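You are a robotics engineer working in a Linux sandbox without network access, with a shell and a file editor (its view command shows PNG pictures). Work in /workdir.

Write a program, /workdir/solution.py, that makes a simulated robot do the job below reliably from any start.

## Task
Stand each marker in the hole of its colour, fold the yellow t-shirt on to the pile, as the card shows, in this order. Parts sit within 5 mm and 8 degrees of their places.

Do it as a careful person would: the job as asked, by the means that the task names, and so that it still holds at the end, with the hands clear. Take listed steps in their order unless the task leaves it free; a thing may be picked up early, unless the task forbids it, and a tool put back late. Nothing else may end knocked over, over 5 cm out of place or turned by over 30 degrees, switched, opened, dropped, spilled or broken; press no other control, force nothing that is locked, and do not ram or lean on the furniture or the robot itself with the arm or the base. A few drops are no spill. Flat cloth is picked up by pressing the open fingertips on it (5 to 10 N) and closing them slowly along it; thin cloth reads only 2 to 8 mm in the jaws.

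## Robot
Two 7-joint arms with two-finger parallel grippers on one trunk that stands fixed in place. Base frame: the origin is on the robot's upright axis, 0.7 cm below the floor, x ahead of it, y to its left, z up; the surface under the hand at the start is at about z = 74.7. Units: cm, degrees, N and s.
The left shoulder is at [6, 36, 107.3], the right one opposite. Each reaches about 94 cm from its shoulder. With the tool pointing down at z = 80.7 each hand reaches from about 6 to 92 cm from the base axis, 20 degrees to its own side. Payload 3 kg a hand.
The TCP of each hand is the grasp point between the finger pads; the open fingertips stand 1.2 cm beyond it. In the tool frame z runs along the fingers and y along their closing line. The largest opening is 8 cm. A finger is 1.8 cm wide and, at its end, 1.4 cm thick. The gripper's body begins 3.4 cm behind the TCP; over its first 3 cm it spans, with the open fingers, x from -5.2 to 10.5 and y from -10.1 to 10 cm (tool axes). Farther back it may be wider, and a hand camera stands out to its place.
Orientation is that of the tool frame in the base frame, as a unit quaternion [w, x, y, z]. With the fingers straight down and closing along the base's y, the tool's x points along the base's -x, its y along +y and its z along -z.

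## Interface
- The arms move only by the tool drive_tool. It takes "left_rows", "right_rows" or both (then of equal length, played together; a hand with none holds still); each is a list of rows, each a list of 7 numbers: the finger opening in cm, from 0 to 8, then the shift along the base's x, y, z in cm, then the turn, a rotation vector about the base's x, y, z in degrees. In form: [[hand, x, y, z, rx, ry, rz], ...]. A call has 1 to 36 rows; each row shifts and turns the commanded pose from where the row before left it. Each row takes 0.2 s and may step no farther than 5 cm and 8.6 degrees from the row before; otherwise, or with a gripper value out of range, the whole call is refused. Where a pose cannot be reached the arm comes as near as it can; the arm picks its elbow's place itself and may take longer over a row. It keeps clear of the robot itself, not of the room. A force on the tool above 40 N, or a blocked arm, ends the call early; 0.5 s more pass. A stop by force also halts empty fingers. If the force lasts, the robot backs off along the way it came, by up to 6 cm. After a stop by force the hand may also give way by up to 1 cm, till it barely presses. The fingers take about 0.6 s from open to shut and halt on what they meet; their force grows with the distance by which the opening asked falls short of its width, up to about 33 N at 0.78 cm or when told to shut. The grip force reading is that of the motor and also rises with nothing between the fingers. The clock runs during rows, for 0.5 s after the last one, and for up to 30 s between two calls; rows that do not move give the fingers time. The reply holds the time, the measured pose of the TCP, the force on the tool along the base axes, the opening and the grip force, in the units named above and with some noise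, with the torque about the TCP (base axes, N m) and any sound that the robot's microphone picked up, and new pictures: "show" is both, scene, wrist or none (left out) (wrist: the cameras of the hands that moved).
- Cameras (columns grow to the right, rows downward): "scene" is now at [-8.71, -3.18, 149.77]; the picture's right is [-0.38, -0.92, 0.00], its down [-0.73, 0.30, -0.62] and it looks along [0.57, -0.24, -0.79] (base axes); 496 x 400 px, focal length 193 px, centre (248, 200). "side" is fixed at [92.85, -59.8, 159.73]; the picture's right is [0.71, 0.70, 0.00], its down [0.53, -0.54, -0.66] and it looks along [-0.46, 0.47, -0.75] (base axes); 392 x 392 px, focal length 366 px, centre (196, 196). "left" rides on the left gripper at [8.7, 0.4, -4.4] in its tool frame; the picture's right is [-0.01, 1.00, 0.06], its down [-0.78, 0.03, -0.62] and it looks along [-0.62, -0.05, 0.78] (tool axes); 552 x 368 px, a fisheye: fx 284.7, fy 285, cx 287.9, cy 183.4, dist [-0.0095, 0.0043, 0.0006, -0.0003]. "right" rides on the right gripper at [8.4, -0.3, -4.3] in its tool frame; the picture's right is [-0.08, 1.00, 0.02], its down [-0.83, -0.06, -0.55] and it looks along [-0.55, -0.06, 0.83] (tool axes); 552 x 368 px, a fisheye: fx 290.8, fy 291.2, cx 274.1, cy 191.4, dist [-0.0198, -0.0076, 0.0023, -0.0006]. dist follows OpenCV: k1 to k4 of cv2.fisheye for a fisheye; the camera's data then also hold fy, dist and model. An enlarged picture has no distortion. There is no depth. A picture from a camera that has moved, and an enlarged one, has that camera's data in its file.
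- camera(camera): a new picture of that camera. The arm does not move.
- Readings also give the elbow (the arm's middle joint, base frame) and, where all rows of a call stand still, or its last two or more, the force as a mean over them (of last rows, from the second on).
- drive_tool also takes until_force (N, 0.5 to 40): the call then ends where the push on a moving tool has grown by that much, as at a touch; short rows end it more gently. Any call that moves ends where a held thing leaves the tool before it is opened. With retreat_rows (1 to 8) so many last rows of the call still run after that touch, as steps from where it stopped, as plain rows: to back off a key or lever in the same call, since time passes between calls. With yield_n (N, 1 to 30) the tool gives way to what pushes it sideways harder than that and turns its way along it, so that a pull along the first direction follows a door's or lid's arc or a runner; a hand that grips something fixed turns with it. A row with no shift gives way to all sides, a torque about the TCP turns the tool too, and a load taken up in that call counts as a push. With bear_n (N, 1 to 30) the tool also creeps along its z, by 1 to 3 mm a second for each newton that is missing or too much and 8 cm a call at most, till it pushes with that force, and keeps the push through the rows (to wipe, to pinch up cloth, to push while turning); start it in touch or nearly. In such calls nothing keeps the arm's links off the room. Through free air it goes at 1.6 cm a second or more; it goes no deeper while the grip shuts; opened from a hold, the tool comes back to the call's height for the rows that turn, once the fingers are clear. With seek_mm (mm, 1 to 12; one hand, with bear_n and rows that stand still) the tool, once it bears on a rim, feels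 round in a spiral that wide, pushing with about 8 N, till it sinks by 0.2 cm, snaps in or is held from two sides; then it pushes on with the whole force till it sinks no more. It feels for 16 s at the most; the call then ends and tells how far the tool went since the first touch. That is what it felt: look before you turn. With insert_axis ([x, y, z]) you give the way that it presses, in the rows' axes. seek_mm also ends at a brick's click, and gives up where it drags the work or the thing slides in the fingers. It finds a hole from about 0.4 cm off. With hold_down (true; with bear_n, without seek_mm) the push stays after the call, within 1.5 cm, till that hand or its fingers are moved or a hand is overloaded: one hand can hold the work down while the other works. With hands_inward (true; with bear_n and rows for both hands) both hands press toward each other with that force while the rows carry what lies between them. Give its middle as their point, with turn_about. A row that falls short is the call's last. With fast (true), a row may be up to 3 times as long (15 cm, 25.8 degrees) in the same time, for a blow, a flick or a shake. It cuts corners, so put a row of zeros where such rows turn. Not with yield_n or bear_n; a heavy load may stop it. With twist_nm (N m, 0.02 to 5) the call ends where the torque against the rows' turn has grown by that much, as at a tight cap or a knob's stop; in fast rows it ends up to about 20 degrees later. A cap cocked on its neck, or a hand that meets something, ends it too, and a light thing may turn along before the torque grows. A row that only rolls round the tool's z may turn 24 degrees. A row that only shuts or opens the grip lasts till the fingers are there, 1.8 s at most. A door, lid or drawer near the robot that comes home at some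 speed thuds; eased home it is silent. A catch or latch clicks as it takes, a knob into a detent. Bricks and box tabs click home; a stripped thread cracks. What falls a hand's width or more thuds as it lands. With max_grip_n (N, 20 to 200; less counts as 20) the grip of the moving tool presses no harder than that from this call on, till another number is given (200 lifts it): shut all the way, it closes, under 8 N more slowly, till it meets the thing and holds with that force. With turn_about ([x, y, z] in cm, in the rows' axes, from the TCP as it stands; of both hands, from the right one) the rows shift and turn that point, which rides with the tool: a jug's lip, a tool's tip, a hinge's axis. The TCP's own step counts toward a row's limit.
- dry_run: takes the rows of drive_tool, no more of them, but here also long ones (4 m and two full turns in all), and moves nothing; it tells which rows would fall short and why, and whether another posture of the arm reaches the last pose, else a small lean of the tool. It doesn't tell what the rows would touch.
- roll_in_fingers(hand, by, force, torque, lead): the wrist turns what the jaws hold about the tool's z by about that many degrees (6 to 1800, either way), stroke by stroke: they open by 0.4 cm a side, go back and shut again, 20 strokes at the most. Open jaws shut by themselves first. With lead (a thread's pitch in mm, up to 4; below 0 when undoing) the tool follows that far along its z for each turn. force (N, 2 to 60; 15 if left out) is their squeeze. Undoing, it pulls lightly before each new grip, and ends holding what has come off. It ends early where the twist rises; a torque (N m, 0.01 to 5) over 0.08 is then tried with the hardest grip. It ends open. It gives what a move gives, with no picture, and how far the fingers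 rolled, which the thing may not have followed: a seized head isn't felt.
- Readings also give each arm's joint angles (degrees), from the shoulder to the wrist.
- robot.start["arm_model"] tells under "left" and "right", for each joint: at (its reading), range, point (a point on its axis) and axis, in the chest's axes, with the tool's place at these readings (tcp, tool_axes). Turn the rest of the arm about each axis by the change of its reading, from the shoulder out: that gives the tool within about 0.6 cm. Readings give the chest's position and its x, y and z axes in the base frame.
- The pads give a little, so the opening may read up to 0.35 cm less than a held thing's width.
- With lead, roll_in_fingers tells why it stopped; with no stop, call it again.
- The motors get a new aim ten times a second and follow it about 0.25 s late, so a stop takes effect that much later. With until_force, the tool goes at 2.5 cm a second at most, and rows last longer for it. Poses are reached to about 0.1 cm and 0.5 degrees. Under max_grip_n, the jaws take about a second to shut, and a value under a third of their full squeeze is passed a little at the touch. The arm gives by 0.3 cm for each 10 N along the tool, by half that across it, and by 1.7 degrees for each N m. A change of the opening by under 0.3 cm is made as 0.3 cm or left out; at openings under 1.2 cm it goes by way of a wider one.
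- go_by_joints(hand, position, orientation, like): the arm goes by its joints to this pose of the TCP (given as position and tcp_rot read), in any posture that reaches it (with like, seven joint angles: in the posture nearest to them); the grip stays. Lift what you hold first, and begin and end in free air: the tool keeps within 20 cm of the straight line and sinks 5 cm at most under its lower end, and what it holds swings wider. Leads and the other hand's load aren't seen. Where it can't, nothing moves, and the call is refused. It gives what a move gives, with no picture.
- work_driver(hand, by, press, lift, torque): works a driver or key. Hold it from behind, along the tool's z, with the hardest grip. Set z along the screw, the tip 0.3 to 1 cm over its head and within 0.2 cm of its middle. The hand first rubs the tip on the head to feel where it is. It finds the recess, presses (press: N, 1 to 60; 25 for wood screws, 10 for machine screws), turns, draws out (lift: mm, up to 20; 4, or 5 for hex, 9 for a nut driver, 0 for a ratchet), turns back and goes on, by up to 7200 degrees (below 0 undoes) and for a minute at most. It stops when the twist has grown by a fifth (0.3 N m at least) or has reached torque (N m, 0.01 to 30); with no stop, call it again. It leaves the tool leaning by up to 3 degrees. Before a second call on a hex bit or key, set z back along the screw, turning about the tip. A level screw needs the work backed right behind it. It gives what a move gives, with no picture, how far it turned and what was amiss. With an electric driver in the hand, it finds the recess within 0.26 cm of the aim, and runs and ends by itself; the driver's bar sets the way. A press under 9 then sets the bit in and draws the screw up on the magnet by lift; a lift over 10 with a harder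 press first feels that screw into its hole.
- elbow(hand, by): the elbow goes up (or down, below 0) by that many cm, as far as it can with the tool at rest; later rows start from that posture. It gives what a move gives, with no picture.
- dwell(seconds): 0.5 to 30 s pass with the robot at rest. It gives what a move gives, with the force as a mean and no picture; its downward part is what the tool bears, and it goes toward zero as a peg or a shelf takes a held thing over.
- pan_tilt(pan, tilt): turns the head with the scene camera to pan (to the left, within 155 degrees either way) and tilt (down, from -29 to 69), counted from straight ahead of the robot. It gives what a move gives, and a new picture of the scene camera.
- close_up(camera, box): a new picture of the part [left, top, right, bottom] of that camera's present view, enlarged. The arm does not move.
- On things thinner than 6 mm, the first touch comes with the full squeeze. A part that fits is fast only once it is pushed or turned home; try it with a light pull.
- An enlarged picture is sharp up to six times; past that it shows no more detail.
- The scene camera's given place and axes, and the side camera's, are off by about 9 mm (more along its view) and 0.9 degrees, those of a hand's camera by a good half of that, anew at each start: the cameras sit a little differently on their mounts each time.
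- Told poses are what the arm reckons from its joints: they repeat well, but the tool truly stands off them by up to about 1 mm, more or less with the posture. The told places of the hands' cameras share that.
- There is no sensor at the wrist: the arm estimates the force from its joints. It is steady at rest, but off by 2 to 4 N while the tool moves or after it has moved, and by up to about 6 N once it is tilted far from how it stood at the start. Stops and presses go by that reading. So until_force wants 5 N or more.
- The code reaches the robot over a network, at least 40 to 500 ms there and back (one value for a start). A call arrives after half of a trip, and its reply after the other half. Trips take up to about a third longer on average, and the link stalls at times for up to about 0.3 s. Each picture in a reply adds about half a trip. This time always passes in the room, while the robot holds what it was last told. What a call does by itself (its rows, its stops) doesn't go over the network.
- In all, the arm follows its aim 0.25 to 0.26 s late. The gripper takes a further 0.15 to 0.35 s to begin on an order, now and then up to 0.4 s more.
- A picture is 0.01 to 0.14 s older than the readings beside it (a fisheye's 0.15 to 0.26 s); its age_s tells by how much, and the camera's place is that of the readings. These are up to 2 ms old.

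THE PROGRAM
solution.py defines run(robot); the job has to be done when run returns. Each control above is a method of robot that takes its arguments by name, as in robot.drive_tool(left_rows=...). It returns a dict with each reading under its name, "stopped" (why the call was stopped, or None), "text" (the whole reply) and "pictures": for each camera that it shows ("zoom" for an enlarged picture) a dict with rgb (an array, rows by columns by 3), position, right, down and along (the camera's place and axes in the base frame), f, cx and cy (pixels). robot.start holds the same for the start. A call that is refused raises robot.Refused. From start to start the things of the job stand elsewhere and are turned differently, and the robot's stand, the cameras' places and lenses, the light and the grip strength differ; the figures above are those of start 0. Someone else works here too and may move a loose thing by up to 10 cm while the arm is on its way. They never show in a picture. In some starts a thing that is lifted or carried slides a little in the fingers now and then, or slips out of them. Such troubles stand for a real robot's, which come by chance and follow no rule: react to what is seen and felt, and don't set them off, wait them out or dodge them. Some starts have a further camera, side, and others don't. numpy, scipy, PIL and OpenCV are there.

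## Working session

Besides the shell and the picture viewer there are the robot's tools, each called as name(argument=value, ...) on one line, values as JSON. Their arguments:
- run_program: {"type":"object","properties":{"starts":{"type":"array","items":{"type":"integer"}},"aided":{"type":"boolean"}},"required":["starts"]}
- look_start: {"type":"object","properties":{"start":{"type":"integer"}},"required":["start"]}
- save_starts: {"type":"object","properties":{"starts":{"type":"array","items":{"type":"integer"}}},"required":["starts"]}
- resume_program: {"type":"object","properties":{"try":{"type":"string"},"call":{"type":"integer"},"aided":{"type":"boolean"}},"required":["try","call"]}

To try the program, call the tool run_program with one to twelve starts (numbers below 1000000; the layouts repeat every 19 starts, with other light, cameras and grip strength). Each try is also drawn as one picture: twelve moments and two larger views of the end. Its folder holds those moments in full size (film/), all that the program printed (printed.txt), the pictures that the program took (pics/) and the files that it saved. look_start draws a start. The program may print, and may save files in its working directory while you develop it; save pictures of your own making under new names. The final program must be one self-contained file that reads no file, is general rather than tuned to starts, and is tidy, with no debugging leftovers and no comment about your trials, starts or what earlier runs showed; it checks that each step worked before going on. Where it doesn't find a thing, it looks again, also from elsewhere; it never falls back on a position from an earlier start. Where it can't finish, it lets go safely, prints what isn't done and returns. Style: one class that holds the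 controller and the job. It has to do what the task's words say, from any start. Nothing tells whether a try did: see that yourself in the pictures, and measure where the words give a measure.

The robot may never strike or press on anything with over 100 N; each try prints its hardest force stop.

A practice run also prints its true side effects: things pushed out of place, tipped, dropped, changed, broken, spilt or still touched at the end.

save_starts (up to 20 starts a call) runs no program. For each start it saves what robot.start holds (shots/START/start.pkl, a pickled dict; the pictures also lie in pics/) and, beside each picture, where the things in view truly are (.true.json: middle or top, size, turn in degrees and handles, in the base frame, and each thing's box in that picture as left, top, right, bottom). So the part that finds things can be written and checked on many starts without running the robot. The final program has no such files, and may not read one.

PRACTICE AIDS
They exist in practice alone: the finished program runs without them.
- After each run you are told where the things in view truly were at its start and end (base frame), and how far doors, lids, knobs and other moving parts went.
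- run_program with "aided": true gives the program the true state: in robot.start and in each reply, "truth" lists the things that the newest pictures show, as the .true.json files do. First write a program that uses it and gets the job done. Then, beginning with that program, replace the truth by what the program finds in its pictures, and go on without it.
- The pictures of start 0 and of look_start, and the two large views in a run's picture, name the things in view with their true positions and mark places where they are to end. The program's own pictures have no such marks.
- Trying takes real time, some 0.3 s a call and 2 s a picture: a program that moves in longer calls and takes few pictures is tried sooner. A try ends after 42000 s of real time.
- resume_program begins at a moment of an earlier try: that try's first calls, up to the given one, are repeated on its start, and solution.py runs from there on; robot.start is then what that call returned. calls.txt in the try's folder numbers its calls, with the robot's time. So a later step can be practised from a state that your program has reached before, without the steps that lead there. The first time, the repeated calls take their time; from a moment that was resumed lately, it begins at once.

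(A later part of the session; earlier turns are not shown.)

```bash
cd /workdir; wc -l src/*.py; cat mk.sh; cat src/p0.py
```

```text
   124 src/dbg.py
   270 src/p0.py
   242 src/p1.py
   284 src/p2.py
   274 src/p3.py
   466 src/p4.py
   260 src/p5.py
  1920 total
#!/bin/bash
cd /workdir; cat src/p0.py src/p1.py src/p2.py src/p3.py src/p4.py src/p5.py > dev/lib.py; cat dev/lib.py src/dbg.py > solution.py; cat >> solution.py; python3 -m py_compile solution.py
"""Stands three markers in their stand, then folds a t-shirt on to a pile.

Lengths are in cm and angles in degrees, in the robot's base frame. A hand's
pose is the vector (x, y, z, yaw, tilt, roll, finger opening); with all three
angles zero the fingers point down and close along y.
"""
from contextlib import suppress
from functools import partial
from types import SimpleNamespace

import cv2
import numpy as np
from scipy import ndimage, optimize
from scipy.spatial.transform import Rotation

HANDS = ("left", "right")
SIDE = {"left": 1, "right": -1}
COLOURS = ("red", "green", "blue")
UP = np.array([0.0, 0.0, 1.0])
TIP = 1.2                                # from the TCP to the fingertips
HAND_CAMERA = np.array([8.5, 0.0, -4.3])  # in the tool frame
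PILE_HEIGHT = 4.6                        # with its board
TROUBLES = (RuntimeError, ValueError, IndexError, TypeError)
MARKER_TILT = 30                         # lean of the hand that takes a marker


# ---------------------------------------------------------------- geometry

def unit(v):
    v = np.asarray(v, float)
    return v / (np.linalg.norm(v, axis=-1, keepdims=True) + 1e-12)


def norm(v):
    return np.linalg.norm(v, axis=-1)


def heading(angle):
    return np.array([np.cos(np.radians(angle)), np.sin(np.radians(angle))])


def bearing(v):
    return float(np.degrees(np.arctan2(v[1], v[0])))


def axes(angle):
    """Rows: the direction of that angle and the direction to its left."""
    return np.array([heading(angle), heading(angle + 90)])


def near(angle, wanted, period=360):
    """The equivalent of an angle that lies nearest to the wanted one."""
    return wanted + (angle - wanted + period / 2) % period - period / 2


def excess(value, limit):
    return np.maximum(value - limit, 0)


def at(xy, z):
    xy = np.asarray(xy, float)[..., :2]
    return np.concatenate([xy, np.full(xy.shape[:-1] + (1,), z)], -1)


def pose(point, yaw=0.0, tilt=0.0, roll=0.0, grip=0.0):
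    return np.array([*point, yaw, tilt, roll, grip], float)


def tool_axes(angles):
    turn = Rotation.from_euler("ZYX", angles, degrees=True)
    return turn.as_matrix() * [-1, 1, -1]


def box_points(along, across, step=1.0):
    a = np.linspace(*along, int(np.ptp(along) / step) + 2)
    b = np.linspace(*across, int(np.ptp(across) / step) + 2)
    return np.stack(np.meshgrid(a, b), -1).reshape(-1, 2)


# ----------------------------------------------------------------- cameras

def camera_axes(cam):
    return np.array([cam["right"], cam["down"], cam["along"]], float)


def fisheye_factor(cam, angle):
    return 1 + sum(k * angle ** (2 * i + 2) for i, k in enumerate(cam["dist"]))


def project(cam, points):
    local = (np.asarray(points, float) - cam["position"]) @ camera_axes(cam).T
    x, y, z = np.moveaxis(local, -1, 0)
    if cam.get("model") == "fisheye":
        radius = np.hypot(x, y) + 1e-9
        angle = np.arctan2(radius, z)
        scale = angle * fisheye_factor(cam, angle) / radius
    else:
        scale = 1 / np.maximum(z, 1e-3)
    return np.stack([cam["cx"] - 0.5 + cam["f"] * x * scale,
                     cam["cy"] - 0.5 + cam.get("fy", cam["f"]) * y * scale], -1)


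def rays(cam, pixels):
    pixels = np.asarray(pixels, float)
    x = (pixels[..., 0] + 0.5 - cam["cx"]) / cam["f"]
    y = (pixels[..., 1] + 0.5 - cam["cy"]) / cam.get("fy", cam["f"])
    z = np.ones_like(x)
    if cam.get("model") == "fisheye":
        angle = radius = np.hypot(x, y) + 1e-9
        for _ in range(6):
            angle = radius / fisheye_factor(cam, angle)
        x, y, z = x * np.sin(angle) / radius, y * np.sin(angle) / radius, np.cos(angle)
    return unit(np.stack([x, y, z], -1) @ camera_axes(cam))


def to_height(cam, points, z):
    """Slides points along their lines of sight to the height z."""
    sight = np.asarray(points, float) - cam["position"]
    return cam["position"] + sight * ((z - cam["position"][2]) / sight[..., 2])[..., None]


def remounted(cam, error):
    """A camera corrected by a turn (rad) and a shift in its own axes."""
    old = camera_axes(cam)
    new = Rotation.from_rotvec(error[:3]).as_matrix().T @ old
    return dict(cam, position=np.asarray(cam["position"], float) + error[3:] @ old,
                right=new[0], down=new[1], along=new[2])


def triangulate(cams, pixels, seen):
    """Points nearest to their rays, and the angles by which the rays miss."""
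    origin = np.array([c["position"] for c in cams])[:, None]
    sight = np.array([rays(c, p) for c, p in zip(cams, pixels)])
    across = (np.eye(3) - sight[..., None] * sight[..., None, :]) * seen[..., None, None]
    points = np.linalg.solve(across.sum(0), (across @ origin[..., None]).sum(0))[..., 0]
    miss = (across @ unit(points - origin)[..., None])[..., 0]
    return points, miss


# ---------------------------------------------------------------- pictures

def plane(centre, up, left, half, res):
    """A grid of points on a plane, laid out like a picture."""
    a = np.arange(half[0], -half[0], -res)[:, None, None]
    b = np.arange(half[1], -half[1], -res)[None, :, None]
    return np.asarray(centre, float) + a * np.asarray(up) + b * np.asarray(left)


def level_plane(centre, z, half, res, angle=0.0):
    return plane(at(centre, z), *at(axes(angle), 0), half, res)


def grid_points(grid, pixels):
    steps = np.array([grid[0, 1] - grid[0, 0], grid[1, 0] - grid[0, 0]])
    return grid[0, 0] + np.asarray(pixels, float) @ steps


def grid_pixels(grid, points):
    steps = np.array([grid[0, 1] - grid[0, 0], grid[1, 0] - grid[0, 0]])[:, :2]
    return (np.asarray(points)[..., :2] - grid[0, 0, :2]) @ np.linalg.inv(steps)


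def grid_values(grid, image, points):
    columns, rows = np.moveaxis(grid_pixels(grid, points), -1, 0)
    return ndimage.map_coordinates(np.asarray(image, float), [rows, columns], order=1, mode="nearest")


def sample(cam, grid):
    """The picture as it would look painted on the points of a grid."""
    pixels = project(cam, grid).astype(np.float32)
    return cv2.remap(np.ascontiguousarray(cam["rgb"], np.uint8), pixels, None, cv2.INTER_LINEAR)


def log_colours(image, blur=1.0):
    smooth = cv2.GaussianBlur(image.astype(np.float32), (0, 0), blur)
    return np.moveaxis(np.log(smooth + 4), -1, 0)


def yellowness(image):
    r, g, b = log_colours(image)
    return (r + g) / 2 - b, r - g


def colour_mask(image, colour):
    """Where a marker's colour is at least half as strong as at its strongest."""
    r, g, b = log_colours(image, 0.7)
    score, plain, least = {
        "red": (np.minimum(r - g, r - b) - 0.3 * np.maximum(g - b, 0), 0.15, 0.38),
        "green": (np.minimum(g - r, g - b), -0.08, 0.07),
        "blue": (np.minimum(b - r, 1.5 * (b - g)), 0.05, 0.2)}[colour]
    strongest = cv2.erode(score, np.ones((5, 5), np.uint8)).max()
    return (score > max(least, plain + 0.45 * (strongest - plain))) & (image.max(-1) > 18)


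def pile_mask(r, g, b, share):
    """Where a picture is at least half as blue as it is at that percentile."""
    blue = np.minimum(b - r, 2 * (g - r))
    return blue > max(0.08, np.percentile(blue, share) / 2)


def blobs(mask, least=1):
    """The connected parts of a mask, the largest first."""
    labels, _ = ndimage.label(mask)
    sizes = np.bincount(labels.ravel())[1:]
    return [labels == i + 1 for i in np.argsort(-sizes)[:12] if sizes[i] >= least]


def morph(mask, operation, radius):
    disc = cv2.getStructuringElement(cv2.MORPH_ELLIPSE, (2 * radius + 1,) * 2)
    return cv2.morphologyEx(mask.astype(np.uint8), operation, disc) > 0


def hull_of(mask):
    hull = cv2.convexHull(np.argwhere(mask)[:, ::-1].astype(np.int32))
    return cv2.fillConvexPoly(np.zeros(mask.shape, np.uint8), hull, 1) > 0


def signed_distance(mask, res):
    """The distance to a mask's edge, positive inside it."""
    inside = cv2.distanceTransform(mask.astype(np.uint8), cv2.DIST_L2, 5)
    outside = cv2.distanceTransform((~mask).astype(np.uint8), cv2.DIST_L2, 5)
    return np.clip(np.where(mask, inside - 0.5, 0.5 - outside) * res, -200, 200)


def track_features(cams, grid, patch=11, reach=34):
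    """Pixels at which several pictures show the same spots near a plane."""
    views = []
    for cam in cams:
        grey = log_colours(sample(cam, grid), 1.2).mean(0)
        views.append(grey - cv2.GaussianBlur(grey, (0, 0), 10))
    edge = patch + reach
    inner = np.zeros(views[0].shape, np.uint8)
    inner[edge:-edge, edge:-edge] = 1
    spots = cv2.goodFeaturesToTrack(views[0], 90, 0.004, 11, mask=inner, blockSize=7)
    spots = np.zeros((0, 2), int) if spots is None else spots[:, 0].astype(int)
    found = np.tile(spots.astype(float), (len(cams), 1, 1))
    seen = np.zeros(found.shape[:2])
    seen[0] = 1
    for n, (x, y) in enumerate(spots):
        template = views[0][y - patch:y + patch + 1, x - patch:x + patch + 1]
        for k in range(1, len(cams)):
            window = views[k][y - edge:y + edge + 1, x - edge:x + edge + 1]
            score = cv2.matchTemplate(window, template, cv2.TM_CCOEFF_NORMED)
            _, best, _, (u, v) = cv2.minMaxLoc(score[1:-1, 1:-1])
            lines = np.array([score[v + 1, u:u + 3], score[v:v + 3, u + 1]])
            fine = lines @ [0.5, 0, -0.5] / np.minimum(lines @ [1, -2, 1], -1e-6)
            found[k, n] += np.array([u, v]) + 1 - reach + np.clip(fine, -1, 1)
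            seen[k, n] = best > 0.86
    keep = seen.sum(0) >= 3
    pixels = np.array([project(c, grid_points(grid, f)) for c, f in zip(cams, found)])
    return pixels[:, keep], seen[:, keep]


def bar_of(grid, mask):
    """A marker among the blobs of its colour: its foot and its cap end.

    The white band splits it into a long part (the cap) and a short one.
    """
    cell = norm(grid[0, 1] - grid[0, 0]) ** 2
    parts = [grid[b] for b in blobs(morph(mask, cv2.MORPH_CLOSE, 2), 1.0 / cell)]
    for i, cap in enumerate(parts):
        for foot in parts[i + 1:]:
            both = np.concatenate([cap, foot])
            middle = both.mean(0)
            _, spread, directions = np.linalg.svd(both - middle, full_matrices=False)
            axis = directions[0] * np.sign(directions[0] @ (cap.mean(0) - middle))
            low, high = np.percentile((both - middle) @ axis, [0.3, 99.7])
            if 8 < high - low < 15.5 and spread[1] / np.sqrt(len(both)) < 0.75:
                return np.array([middle + low * axis, middle + high * axis])
    return None
```

```bash
cd /workdir; cat src/p1.py
```

```text
# ------------------------------------------------------------------- reach

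def shoulder(hand):
    return np.array([6.0, 36.0 * SIDE[hand], 107.3])


def stretch_of(hand, points, fingers=-UP):
    """How far the wrist is from the shoulder when the fingers point that way."""
    arm = np.asarray(points) - 21.0 * fingers - shoulder(hand)
    along = arm @ fingers
    return np.hypot(along, np.sqrt(np.maximum(norm(arm) ** 2 - along ** 2, 0)) - 8.8)


def turned(goal, turn):
    """The pose, turned about its TCP by a rotation vector."""
    yaw, tilt, roll = (Rotation.from_rotvec(turn, degrees=True)
                       * Rotation.from_euler("ZYX", goal[3:6], degrees=True)).as_euler("ZYX", degrees=True)
    return pose(goal[:3], near(yaw, goal[3]), tilt, roll, goal[6])


def reaching(hand, goal):
    """The goal, leaning out or in no more than the arm needs to reach it."""
    turns = np.outer(np.arange(-44, 58, 2), unit(np.cross(goal[:3] - shoulder(hand), UP)))
    ways = Rotation.from_rotvec(turns, degrees=True).apply(tool_axes(goal[3:6])[:, 2])
    stretch = np.array([stretch_of(hand, goal[:3], fingers) for fingers in ways])
    return turned(goal, turns[(norm(turns) + 40 * (excess(stretch, 69) + excess(28, stretch))).argmin()])


def easy_yaw(hand, points):
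    """The yaw at which the wrist is in the middle of its range."""
    x, y = np.moveaxis(points[..., :2] - shoulder(hand)[:2], -1, 0)
    return np.degrees(np.arctan2(y, x)) - 45 * SIDE[hand]


def crowding(hand, own, other, margin):
    """By how much the other hand stands too close beside this hand's forearm."""
    out = unit(own - shoulder(hand)[:2])
    behind = ((own - other) * out).sum(-1)
    beside = SIDE[hand] * ((own - other) * out[..., ::-1] * [-1, 1]).sum(-1)
    return (behind > 0) * excess(8 + margin + 0.25 * behind, beside)


def lean_apart(width):
    """The tilt that keeps two hands clear of each other when their fingers are that far apart."""
    return -1.4 * excess(23, width)


def abreast(middle, facing, width):
    """Where two hands are that stand side by side."""
    return {h: middle[:2] + SIDE[h] * width / 2 * heading(facing + 90) for h in HANDS}


# Points on the underside of a hand, in the tool frame: fingers, body, cable and camera.
HAND_SHAPE = np.vstack([
    at(box_points((-0.9, 0.9), (-1.5, 1.5), 4), TIP), at(box_points((-3.3, 3.3), (-10.1, 10.1), 3), -3.4),
    at(box_points((-5.2, -5), (-7, 7), 3), -4), at(box_points((5, 10.5), (-2.5, 2.5), 3), -3.4)])


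# ------------------------------------------------------- the shirt's shape

# Half of the flat shirt, as (toward the collar, to the left) from its middle.
HEM, ARMPIT, CUFF_LOW, CUFF_TOP, SHOULDER, NECK = HALF_SHIRT = np.array([
    [-21.2, 15.2], [3.7, 15.4], [3.9, 19.7], [9.2, 23.4], [17.2, 13.2], [21.0, 5.0]])
SHIRT = np.vstack([HALF_SHIRT, HALF_SHIRT[::-1] * [1, -1]])
TWINS = np.array([[1, 1], [1, -1]])                       # a corner and its mirror image
COLLAR_EDGE = [0, 2.5, 4.9, 9], [0.2, -0.1, -1.1, 1.4]   # out from the neck, and toward the hem


def placed(lay, points):
    """Where points of the flat shirt lie.

    A lay is (x, y, angle, scale, way, limit): what is farther than limit from
    the shirt's middle in the direction way is folded back.
    """
    way = heading(lay[4])
    points = points - 2 * np.maximum(points @ way - lay[5], 0)[..., None] * way
    return lay[:2] + lay[3] * points @ axes(lay[2])


def flaps(lay):
    """The outlines of the parts on either side of a lay's fold."""
    beyond = SHIRT @ heading(lay[4]) - lay[5]
    parts = [], []
    for i in range(len(SHIRT)):
        if (beyond[i - 1] > 0) != (beyond[i] > 0):
            cut = SHIRT[i] + (SHIRT[i - 1] - SHIRT[i]) * beyond[i] / (beyond[i] - beyond[i - 1])
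            for part in parts:
                part.append(cut)
        parts[int(beyond[i] > 0)].append(SHIRT[i])
    return [placed(lay, np.array(part)) for part in parts if part]


def painted(outlines, centre, res):
    image = np.zeros((int(72 / res),) * 2, np.uint8)
    for outline in outlines:
        corners = np.round((outline - centre + 36) / res * 16).astype(np.int32)
        cv2.fillPoly(image, [corners], 1, shift=4)
    return image


def centroid(image, res):
    return np.argwhere(image).mean(0)[::-1] * res - 36


def outline_of(grid, mask):
    contours, _ = cv2.findContours(mask.astype(np.uint8), cv2.RETR_EXTERNAL, cv2.CHAIN_APPROX_NONE)
    return grid_points(grid, max(contours, key=cv2.contourArea)[:, 0])[:, :2]


def fit_lay(outline, folded):
    """The lay that best fills an outline, and the share by which they agree."""
    centre = centroid(painted([outline], outline.mean(0), 0.5), 0.5) + outline.mean(0)
    folds = [(way, limit) for way in range(0, 360, 6) for limit in np.arange(0, 19, 1.5)]
    lays = [np.array([0, 0, 0, 1, *fold], float) for fold in (folds if folded else [(0, 99)])]
    for lay in lays:
        lay[:2] = -centroid(painted(flaps(lay), 0, 1.0), 1.0)
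    angles = np.arange(-180, 180, 5)
    shapes = np.array([painted(flaps(lay), 0, 1.0).ravel() for lay in lays], np.float32)
    views = np.array([painted([(outline - centre) @ axes(a).T], 0, 1.0).ravel() for a in angles], np.float32)
    common = shapes @ views.T
    share = common / (shapes.sum(1)[:, None] + views.sum(1) - common)
    seen = painted([outline], centre, 0.25)

    def misfit(lay):
        shape = painted(flaps(lay), centre, 0.25)
        return cv2.countNonZero(shape ^ seen) / cv2.countNonZero(shape | seen) + 3 * (lay[3] - 1) ** 2

    fits = []
    for _ in range(4 if folded else 2):
        i, k = np.unravel_index(share.argmax(), share.shape)
        share[:, np.abs(near(angles - angles[k], 0)) < 20] = 0
        lay = np.array([*(centre + lays[i][:2] @ axes(angles[k])), angles[k], *lays[i][3:]])
        for size in (1.0, 0.5):
            simplex = lay + size * np.vstack([np.zeros(6), np.diag([1, 1, 3, 0.03, 4, 1])])
            lay = optimize.minimize(misfit, lay, method="Nelder-Mead",
                                    options={"initial_simplex": simplex, "maxfev": 160}).x
        fits.append((lay, 1 - misfit(lay)))
    return max(fits, key=lambda fit: fit[1])


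def corner_of(outline, lay, corner, side):
    """Where a corner of the shirt really is, given where the lay expects it."""
    i = int(norm(SHIRT - corner * [1, side]).argmin())
    outward = unit(unit(SHIRT[i] - SHIRT[i - 1]) + unit(SHIRT[i] - SHIRT[(i + 1) % len(SHIRT)]))
    expected, beyond = placed(lay, np.array([SHIRT[i], SHIRT[i] + 0.1 * outward]))
    score = outline @ unit(beyond - expected) - 2 * np.maximum(norm(outline - expected) - 4.5, 0)
    return outline[score > score.max() - 0.25].mean(0)


def seated(grid, mask, point, closing, opening, margin=0.1):
    """The spot nearest to point at which both fingertips stand on the cloth."""
    depth = signed_distance(mask, norm(grid[0, 1] - grid[0, 0]))
    spots = point + box_points((-8, 8), (-8, 8), 0.2)
    tips = box_points((-1, 1), (-1, 1), 2) * [opening / 2 + 0.7, 0.9] @ axes(closing)
    lack = margin - grid_values(grid, depth, spots[:, None] + tips).min(1)
    return spots[(norm(spots - point) + 20 * lack.clip(0)).argmin()]


def edge_point(outline, point, outward, inset):
    """The spot that far inside the outline's edge, on the line from point in the direction outward."""
    along, across = ((outline - point) @ axes(outward).T).T
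    off = np.abs(across) + excess(np.abs(along), 9)
    return point + (along[off < off.min() + 0.6].max() - inset) * heading(outward)


def corners_in_sight(outline, lay, corner):
    """A corner and its twin, if both lie on the outline and well apart."""
    found = [corner_of(outline, lay, corner, side) for side in (1, -1)]
    expected = placed(lay, corner * TWINS)
    close = all(norm(outline - e).min() < 3 and norm(f - e) < 6.5 for f, e in zip(found, expected))
    return found if close and norm(found[0] - found[1]) > 1.55 * corner[1] else None


def box_around(outline, facing, part=(0.16, 0.84)):
    """The rectangle, turned by about facing, whose sides follow that part of an outline's length."""
    def sides(angle):
        along, across = (outline @ axes(angle).T).T
        share = (along - along.min()) / np.ptp(along)
        inner = (part[0] < share) & (share < part[1])
        return along, across[inner & (across > across.mean())], across[inner & (across < across.mean())]

    angle = min(facing + np.arange(-25, 25, 0.5), key=lambda a: sum(side.var() for side in sides(a)[1:]))
    along, left, right = sides(angle)
    middle = np.array([along.min() + along.max(), np.median(left) + np.median(right)]) / 2
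    return SimpleNamespace(middle=middle @ axes(angle), angle=angle, length=np.ptp(along),
                           width=np.median(left) - np.median(right))


def followed(body, outline, side):
    """The box of the body, moved to where its edge on that side now lies."""
    along, across = ((outline - body.middle) @ axes(body.angle).T).T
    edge = (along > 2) & (along < 17) & (side * across > 6)
    slope, offset = np.polyfit(along[edge] - 9.5, across[edge], 1)
    slope = np.clip(slope, -0.1, 0.1) / 2
    shift = offset - 9.5 * slope - side * body.width / 2
    return SimpleNamespace(middle=body.middle + shift * heading(body.angle + 90), angle=body.angle + np.degrees(slope),
                           length=body.length, width=body.width)


def collar_offset(outline, body):
    """How far the collar lies to the left of the body's middle line."""
    along, across = ((outline - body.middle) @ axes(body.angle).T).T

    def misfit(middle):
        part = (along < 8 - body.length / 2) & (np.abs(across - middle) < 9)
        rest = along[part] - np.interp(np.abs(across[part] - middle), *COLLAR_EDGE)
        return np.std(rest - np.polyval(np.polyfit(across[part], rest, 1), across[part]))

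    return min(np.arange(-5, 5.05, 0.1), key=misfit)


def turned_in(seen, body):
    """By how much the spread shirt falls short of its full shape, the sleeves aside."""
    half = np.array([[1.2, 4.5], [5.5, 11.5], [14, 14], [24, 13.7], [32, 13.7], [38.5, 12.5], [39.5, 0]])
    points = body.middle + (np.vstack([half, half * [1, -1]]) - [body.length / 2, 0]) @ axes(body.angle)
    return -grid_values(seen.grid, signed_distance(seen.mask, 0.2), points).min()


def end_corners(outline, facing):
    """The corners of an outline's far end, by the hand on whose side they lie."""
    scores = {h: outline @ ([1, SIDE[h]] @ axes(facing)) for h in HANDS}
    return {h: outline[score > score.max() - 0.3].mean(0) for h, score in scores.items()}


def likely_cuffs(outline, lay):
    """Where the cuffs lie if the shirt was laid down by a cuff and the opposite corner of the hem."""
    ends = end_corners(outline, 180)
    away, cuffs = bearing(ends["right"] - ends["left"]) - 90, placed(lay, CUFF_TOP * TWINS)
    cuff, other = sorted(end_corners(outline, away + 180).values(), key=lambda end: norm(cuffs - end).min())
    return [cuff, outline[(outline @ (heading(away) + 0.5 * unit(other - cuff))).argmax()]]


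def edges_beyond(outline, box):
    """How far an outline reaches beyond each side of a box, the far end first: at most, where, and in the main."""
    edges = []
    for outward, half, span in zip(box.angle + np.arange(0, 360, 90), 2 * [box.length, box.width], 2 * [box.width, box.length]):
        out, beside = ((outline - box.middle) @ axes(outward).T - [half / 2, 0]).T
        edges.append(SimpleNamespace(outward=outward, half=half / 2, span=span, most=out.max(), where=beside[out.argmax()],
                                     main=np.median(out[(out > out.mean()) & (np.abs(beside - beside.mean()) < 0.35 * span)])))
    return edges
```

```bash
cd /workdir; cat src/p2.py
```

```text
class Job:
    """The controller and the job."""

    def __init__(self, robot):
        self.robot = robot
        self.now = dict(robot.start)
        self.aim = {h: pose(np.zeros(3), grip=self.gap(h)) for h in HANDS}
        for hand in HANDS:
            self.aim[hand] = self.measured(hand)
        self.mount = {name: np.zeros(6) for name in HANDS + ("scene",)}
        self.head = None
        self.table = 74.2
        self.tones = self.dropped_at = self.pile_home = None
        self.misses = 0
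        self.chance = np.random.default_rng(0)

    # -------------------------------------------------------------- moving

    def gap(self, hand):
        return float(np.clip(self.now[hand + "_finger_gap"], 0, 8))

    def measured(self, hand):
        w, x, y, z = self.now[hand + "_tcp_rot"]
        turn = Rotation.from_quat([x, y, z, w]).as_matrix() * [-1, 1, -1]
        yaw, tilt, roll = Rotation.from_matrix(turn).as_euler("ZYX", degrees=True)
        aim = self.aim[hand]
        return pose(self.now[hand + "_position"], near(yaw, aim[3]), tilt, roll, aim[6])

    def changed(self, hand, shift=(0, 0, 0), **parts):
        """The hand's present aim, shifted and with some of its parts replaced."""
        new = self.aim[hand].copy()
        new[:3] += shift
        for name, value in parts.items():
            new[("x", "y", "z", "yaw", "tilt", "roll", "grip").index(name)] = value
        return new

    def move(self, ways, step=4.8, rest=0, skips=4, **options):
        """Drives one hand or both through lists of poses, in step with each other.

        step is the longest shift in a row: one number, or one for each pose.
        Rows that are out of reach on the way are skipped, a few times at most.
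        Returns whether the hands came to the last poses.
        """
        ways = {h: np.atleast_2d(w) for h, w in ways.items()}
        track = {h: [self.aim[h]] for h in ways}
        legs = len(next(iter(ways.values())))
        for i, longest in enumerate(np.broadcast_to(step, legs)):
            change = {h: ways[h][i] - track[h][-1] for h in ways}
            count = max(max(norm(c[:3]) / longest, abs(c[6]) / longest / 1.5,
                            np.hypot(abs(c[3]) + abs(c[5]), c[4]) / 8) for c in change.values())
            for hand in ways:
                rows = max(1, int(np.ceil(count - 1e-6)))
                track[hand] += list(np.linspace(track[hand][-1], ways[hand][i], rows + 1)[1:])
        track = {h: np.array(t + t[-1:] * rest) for h, t in track.items()}
        rows = {}
        for hand in ways:
            part = track[hand][:37]
            turns = Rotation.from_euler("ZYX", part[:, 3:6], degrees=True)
            rows[hand + "_rows"] = np.column_stack([
                np.clip(part[1:, 6], 0, 8), np.diff(part[:, :3], axis=0),
                (turns[1:] * turns[:-1].inv()).as_rotvec(degrees=True)]).tolist()
        self.now.update(self.robot.drive_tool(**rows, **options))
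        self.aim.update({h: t[:37][-1].copy() for h, t in track.items()})
        stopped, pressing = bool(self.now["stopped"]), "bear_n" in options
        arrived = all(self.is_at(h, self.aim[h]) for h in ways)
        if stopped or pressing or not arrived:
            self.aim.update({h: self.measured(h) for h in ways})
        onward = 37
        if not (arrived or pressing):
            onward = 3 + int(sum(norm((t[:37] - self.measured(h))[:, :6]) for h, t in track.items()).argmin())
            skips -= 1
            if skips >= 0 and "the other arm" in self.now["text"]:
                self.raise_elbows()
        if not stopped and skips >= 0 and len(next(iter(track.values()))) > onward:
            return self.move({h: t[onward:] for h, t in track.items()}, np.max(step), 0, skips, **options)
        return not stopped and (arrived or pressing)

    def raise_elbows(self):
        for hand in HANDS:
            if abs(self.now[hand + "_joint angles"][2]) > 15:
                with suppress(self.robot.Refused):
                    self.now.update(self.robot.elbow(hand=hand, by=15))

    def is_at(self, hand, goal):
        off = self.measured(hand) - goal
        return norm(off[:3]) < 1.0 and np.abs(off[3:6]).max() < 5

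    def trim(self, goals, within=0.12):
        """Removes what is left between the measured poses and the goals."""
        for _ in range(3):
            off = {h: g - self.measured(h) for h, g in goals.items()}
            if all(norm(o[:3]) < within and np.abs(o[3:6]).max() < 1.2 for o in off.values()):
                break
            if any(norm(o[:3]) > 4 for o in off.values()):
                return False
            for hand in goals:
                self.aim[hand] = self.measured(hand)
            if not self.move(goals, step=2, rest=1):
                return False
        return all(norm((g - self.measured(h))[:3]) < 3 * within for h, g in goals.items())

    def travel(self, goals, clear=17.0, **options):
        """Goes to the goals by way of a height at which nothing stands."""
        ways = {}
        for hand, goal in goals.items():
            up, over = self.aim[hand].copy(), np.array(goal)
            up[2], over[2] = (max(z, self.table + clear) for z in (up[2], over[2]))
            ways[hand] = [up, over, goal + pose(min(3.2, over[2] - goal[2]) * UP), goal]
        return self.move(ways, step=(4.8, 4.8, 3.5, 0.8), **options)

    def parked(self, hand):
        return pose([30, 48 * SIDE[hand], 120], grip=8)

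    def park(self, *hands):
        """Takes hands out of the head camera's sight."""
        goals = {h: self.parked(h) for h in hands or HANDS}
        goals = {h: g for h, g in goals.items() if norm(g - self.aim[h]) > 1}
        if goals:
            self.travel(goals, skips=0)
        for hand, goal in goals.items():
            twist = (np.abs(self.now[hand + "_joint angles"])[[0, 2, 4]] * [1, 3, 1]).max()
            if self.aim[hand][2] < self.table + 16:
                self.move({hand: reaching(hand, self.changed(hand, z=self.table + 20))})
            if (twist > 45 or not self.is_at(hand, goal)) and not self.unwind(hand, goal):
                self.travel({hand: goal})

    def unwind(self, hand, goal):
        """Goes to a pose in free air by the joints, into a posture with the elbow up."""
        x, y, z, w = Rotation.from_matrix(tool_axes(goal[3:6])).as_quat()
        wrist = goal[:3] - 20 * tool_axes(goal[3:6])[:, 2]
        swing = -SIDE[hand] * bearing(wrist[:2] - [6, 36 * SIDE[hand]])
        spin = swing + SIDE[hand] * goal[3]
        bend = goal[4] * np.sin(np.radians(spin))
        easy = [swing, 10, 0, 115, float(bend), 70, float(np.clip(spin - 0.4 * bend, -200, 110))]
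        try:
            self.now.update(self.robot.go_by_joints(
                hand=hand, position=goal[:3].tolist(), orientation=[w, x, y, z], like=easy))
        except self.robot.Refused:
            return False
        self.aim[hand][:6] = goal[:6]
        self.aim[hand] = self.measured(hand)
        return self.is_at(hand, goal)

    # ------------------------------------------------------------- looking

    def hand_picture(self, hand):
        return remounted(self.robot.camera(camera=hand)["pictures"][hand], self.mount[hand])

    def head_picture(self, points):
        """An enlarged picture of the head camera that holds all these points."""
        size = np.array(self.head["rgb"].shape[1::-1], float)
        pixels = project(remounted(self.head, self.mount["scene"]), np.reshape(points, (-1, 3)))
        low, high = pixels.min(0), pixels.max(0)
        half = size / 2 * np.clip(((high - low) / size).max(), 1 / 7, 1)
        middle = np.clip((low + high) / 2, half, size - half)
        box = np.round([*(middle - half), *(middle + half)]).astype(int).tolist()
        cam = self.robot.close_up(camera="scene", box=box)["pictures"]["zoom"]
        return remounted(cam, self.mount["scene"])

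    def head_picture_of(self, centre, half):
        return self.head_picture(centre + half * at(np.vstack([np.eye(2), -np.eye(2)]), 0))

    def viewpoint(self, target, distance, yaw, tilt):
        """The pose from which a hand's camera sees the target clear of the fingers."""
        sight = np.array([-np.sin(np.radians(27)), 0, np.cos(np.radians(27))])
        point = target - tool_axes([yaw, tilt, 0]) @ (HAND_CAMERA + distance * sight)
        return pose(point, yaw, tilt, grip=8)

    def find_boards(self):
        """Rough places of the pile and of the markers' board."""
        for pan, tilt in ((0, 48), (-20, 52), (20, 52), (0, 38)):
            self.head = self.robot.pan_tilt(pan=pan, tilt=tilt)["pictures"]["scene"]
            grid = level_plane((55, 0), self.table + 2, (30, 85), 0.4)
            r, g, b = log_colours(sample(self.head, grid), 0.5)
            blue = blobs(pile_mask(r, g, b, 98.5), 500)
            if not blue:
                continue
            pile = grid[ndimage.binary_fill_holes(blue[0])].mean(0)
            score = (norm(grid - pile) > 40).astype(float)
            for tint, share, size, power in ((np.minimum(g - r, g - b), 99.9, 70, 0.3),
                                             (np.minimum(b - r, 2 * (b - g)), 99.9, 70, 0.3), (b - g, 96, 45, 1.0)):
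                tint = tint - ndimage.median_filter(tint[::4, ::4], 31).repeat(4, 0).repeat(4, 1)[:len(r), :r.shape[1]]
                mask = tint > np.percentile(tint[norm(grid - pile) > 25], share)
                score *= ndimage.uniform_filter(mask.astype(float), size).clip(0) ** power
            if score.max() > 0.005:
                score = ndimage.gaussian_filter(score, 5)
                return pile[:2], grid.reshape(-1, 3)[score.argmax(), :2] + [3, 0]
        raise RuntimeError("the pile and the markers' board are not to be seen")

    def survey(self):
        """Looks at both boards from several sides, to learn how the cameras sit."""
        self.park()
        self.pile_spot, self.board_spot = self.find_boards()
        spots = {"left": at(self.pile_spot, self.table + 4), "right": at(self.board_spot, self.table + 1)}
        from_head = {h: self.head_picture_of(spots[h], 21) for h in HANDS}
        views = {h: [] for h in HANDS}
        for yaw, tilt in ((0, 32), (-65, 10), (0, -8), (80, -5), (130, 25)):
            goals = {h: self.viewpoint(spots[h], 34, -SIDE[h] * yaw, tilt) for h in HANDS}
            self.move(goals, rest=3)
            for hand in HANDS:
                views[hand].append((hand, self.hand_picture(hand)))
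        groups = [(views[h] + [("scene", from_head[h])], spots[h]) for h in HANDS]
        self.calibrate(groups)
        self.views = {h: [remounted(c, self.mount[h]) for _, c in views[h]] for h in HANDS}
        self.park()
        self.map_table()
        self.feel_table()

    def calibrate(self, groups):
        """Finds the mounting errors with which all pictures agree."""
        names = list(self.mount)
        spread = np.tile([0.01, 0.01, 0.01, 0.5, 0.5, 0.5], 3)
        tracks = [list(track_features([c for _, c in views], level_plane(spot, spot[2], (22, 20), 0.1)))
                  for views, spot in groups]
        if min(seen.shape[1] for _, seen in tracks) < 6:
            raise RuntimeError("the cameras do not show the same things")

        def solve(errors):
            mount = dict(zip(names, (errors * spread).reshape(3, 6)))
            return [triangulate([remounted(c, mount[n]) for n, c in views], *track)
                    for (views, _), track in zip(groups, tracks)]

        def misfit(errors, weights):
            return np.concatenate([(miss * w[:, None]).ravel() / 0.003 for (_, miss), w in zip(solve(errors), weights)] + [errors])

        errors = np.zeros(18)
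        for limit in (0.03, 0.015, 0.008, 0.005, 0.004, 0.004):
            weights = [np.exp(-(norm(miss).max(0) / limit) ** 2) for _, miss in solve(errors)]
            errors = optimize.least_squares(misfit, errors, args=(weights,), max_nfev=4).x
        self.mount = dict(zip(names, (errors * spread).reshape(3, 6)))
        points = solve(errors)[1][0][weights[1] >= min(0.3, np.median(weights[1]))]
        self.table = float(np.percentile(points[:, 2], 12)) - 0.5

    def map_table(self):
        """Maps the bare top of the table, and the room that the shirt has on it."""
        middle = (self.pile_spot + self.board_spot) / 2
        grid = level_plane((55, middle[1] - 15), self.table, (42, 68), 0.4)
        cam = self.head_picture(at([[30, middle[1] + 48], [30, middle[1] - 72], [90, middle[1]],
                                    [16, middle[1]]], self.table))
        image = sample(cam, grid)
        g = log_colours(image)[1]
        yellow, red = yellowness(image)
        between = (np.abs(grid[..., 0] - 57) < 18) & (np.abs(grid[..., 1] - middle[1]) < 24)
        yellow, red = yellow - np.median(yellow[between]), red - np.median(red[between])

        best = (-np.inf, None, None)
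        starts = at(np.column_stack([np.arange(16, 42, 0.3), np.zeros(87)]), 0)[:, None, :2]
        for angle in np.arange(-14, 14.1, 0.5):
            ahead, along = axes(angle)
            lines = starts + np.arange(-24, 28)[:, None] * along
            drop = grid_values(grid, g, lines + 0.8 * ahead) - grid_values(grid, g, lines - 0.8 * ahead)
            drop = np.percentile(drop, 25, axis=1)
            drop *= np.median(grid_values(grid, g, lines + 2 * ahead), axis=1) > np.median(g[between]) - 0.6
            if drop.max() > best[0]:
                best = (drop.max(), angle, starts[drop.argmax(), 0])
        _, self.table_angle, self.table_edge = best
        on_top = (grid[..., :2] - self.table_edge) @ heading(self.table_angle) > 0

        bare = (yellow > -0.17) & (yellow < 0.16) & (np.abs(red) < 0.1)
        self.bare = morph(morph(bare, cv2.MORPH_CLOSE, 1), cv2.MORPH_OPEN, 3) & on_top
        from_board, from_pile = (norm(grid[..., :2] - spot) for spot in (self.board_spot, self.pile_spot))
        self.board, self.tall = np.zeros_like(on_top), np.zeros_like(on_top)
        for board in blobs(morph(yellow < -0.17, cv2.MORPH_OPEN, 2) & on_top & (from_board < 18), 500)[:1]:
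            self.board = hull_of(board)
        strokes = cv2.morphologyEx(log_colours(image, 0.5)[1], cv2.MORPH_BLACKHAT, np.ones((9, 9), np.uint8)) > 0.15
        strokes &= (grid[..., 0] > 72) & (from_board > 22) & (from_pile > 20) & morph(yellow < 0.1, cv2.MORPH_ERODE, 2)
        for text in blobs(morph(morph(strokes, cv2.MORPH_CLOSE, 7), cv2.MORPH_OPEN, 1), 150):
            self.tall |= morph(hull_of(text), cv2.MORPH_DILATE, 4)
        self.map_grid, self.on_top = grid, on_top

    def feel_table(self):
        """Finds the table's height with the fingertips."""
        grid = self.map_grid
        cost = norm(grid[..., :2] - (self.board_spot + [0, -22])) + 100 * (signed_distance(self.bare, 0.4) < 11)
        spot = grid.reshape(-1, 3)[cost.argmin()]
        self.travel({"right": pose(at(spot, self.table + TIP + 1.5), grip=3)}, rest=2)
        self.move({"right": self.changed("right", -4.5 * UP)}, step=0.15, until_force=6)
        if not self.now["stopped"]:
            raise RuntimeError("the table is not where the cameras show it")
        self.move({"right": self.aim["right"]}, rest=6, bear_n=6)
        self.table = self.measured("right")[2] - TIP
        self.park("right")
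```

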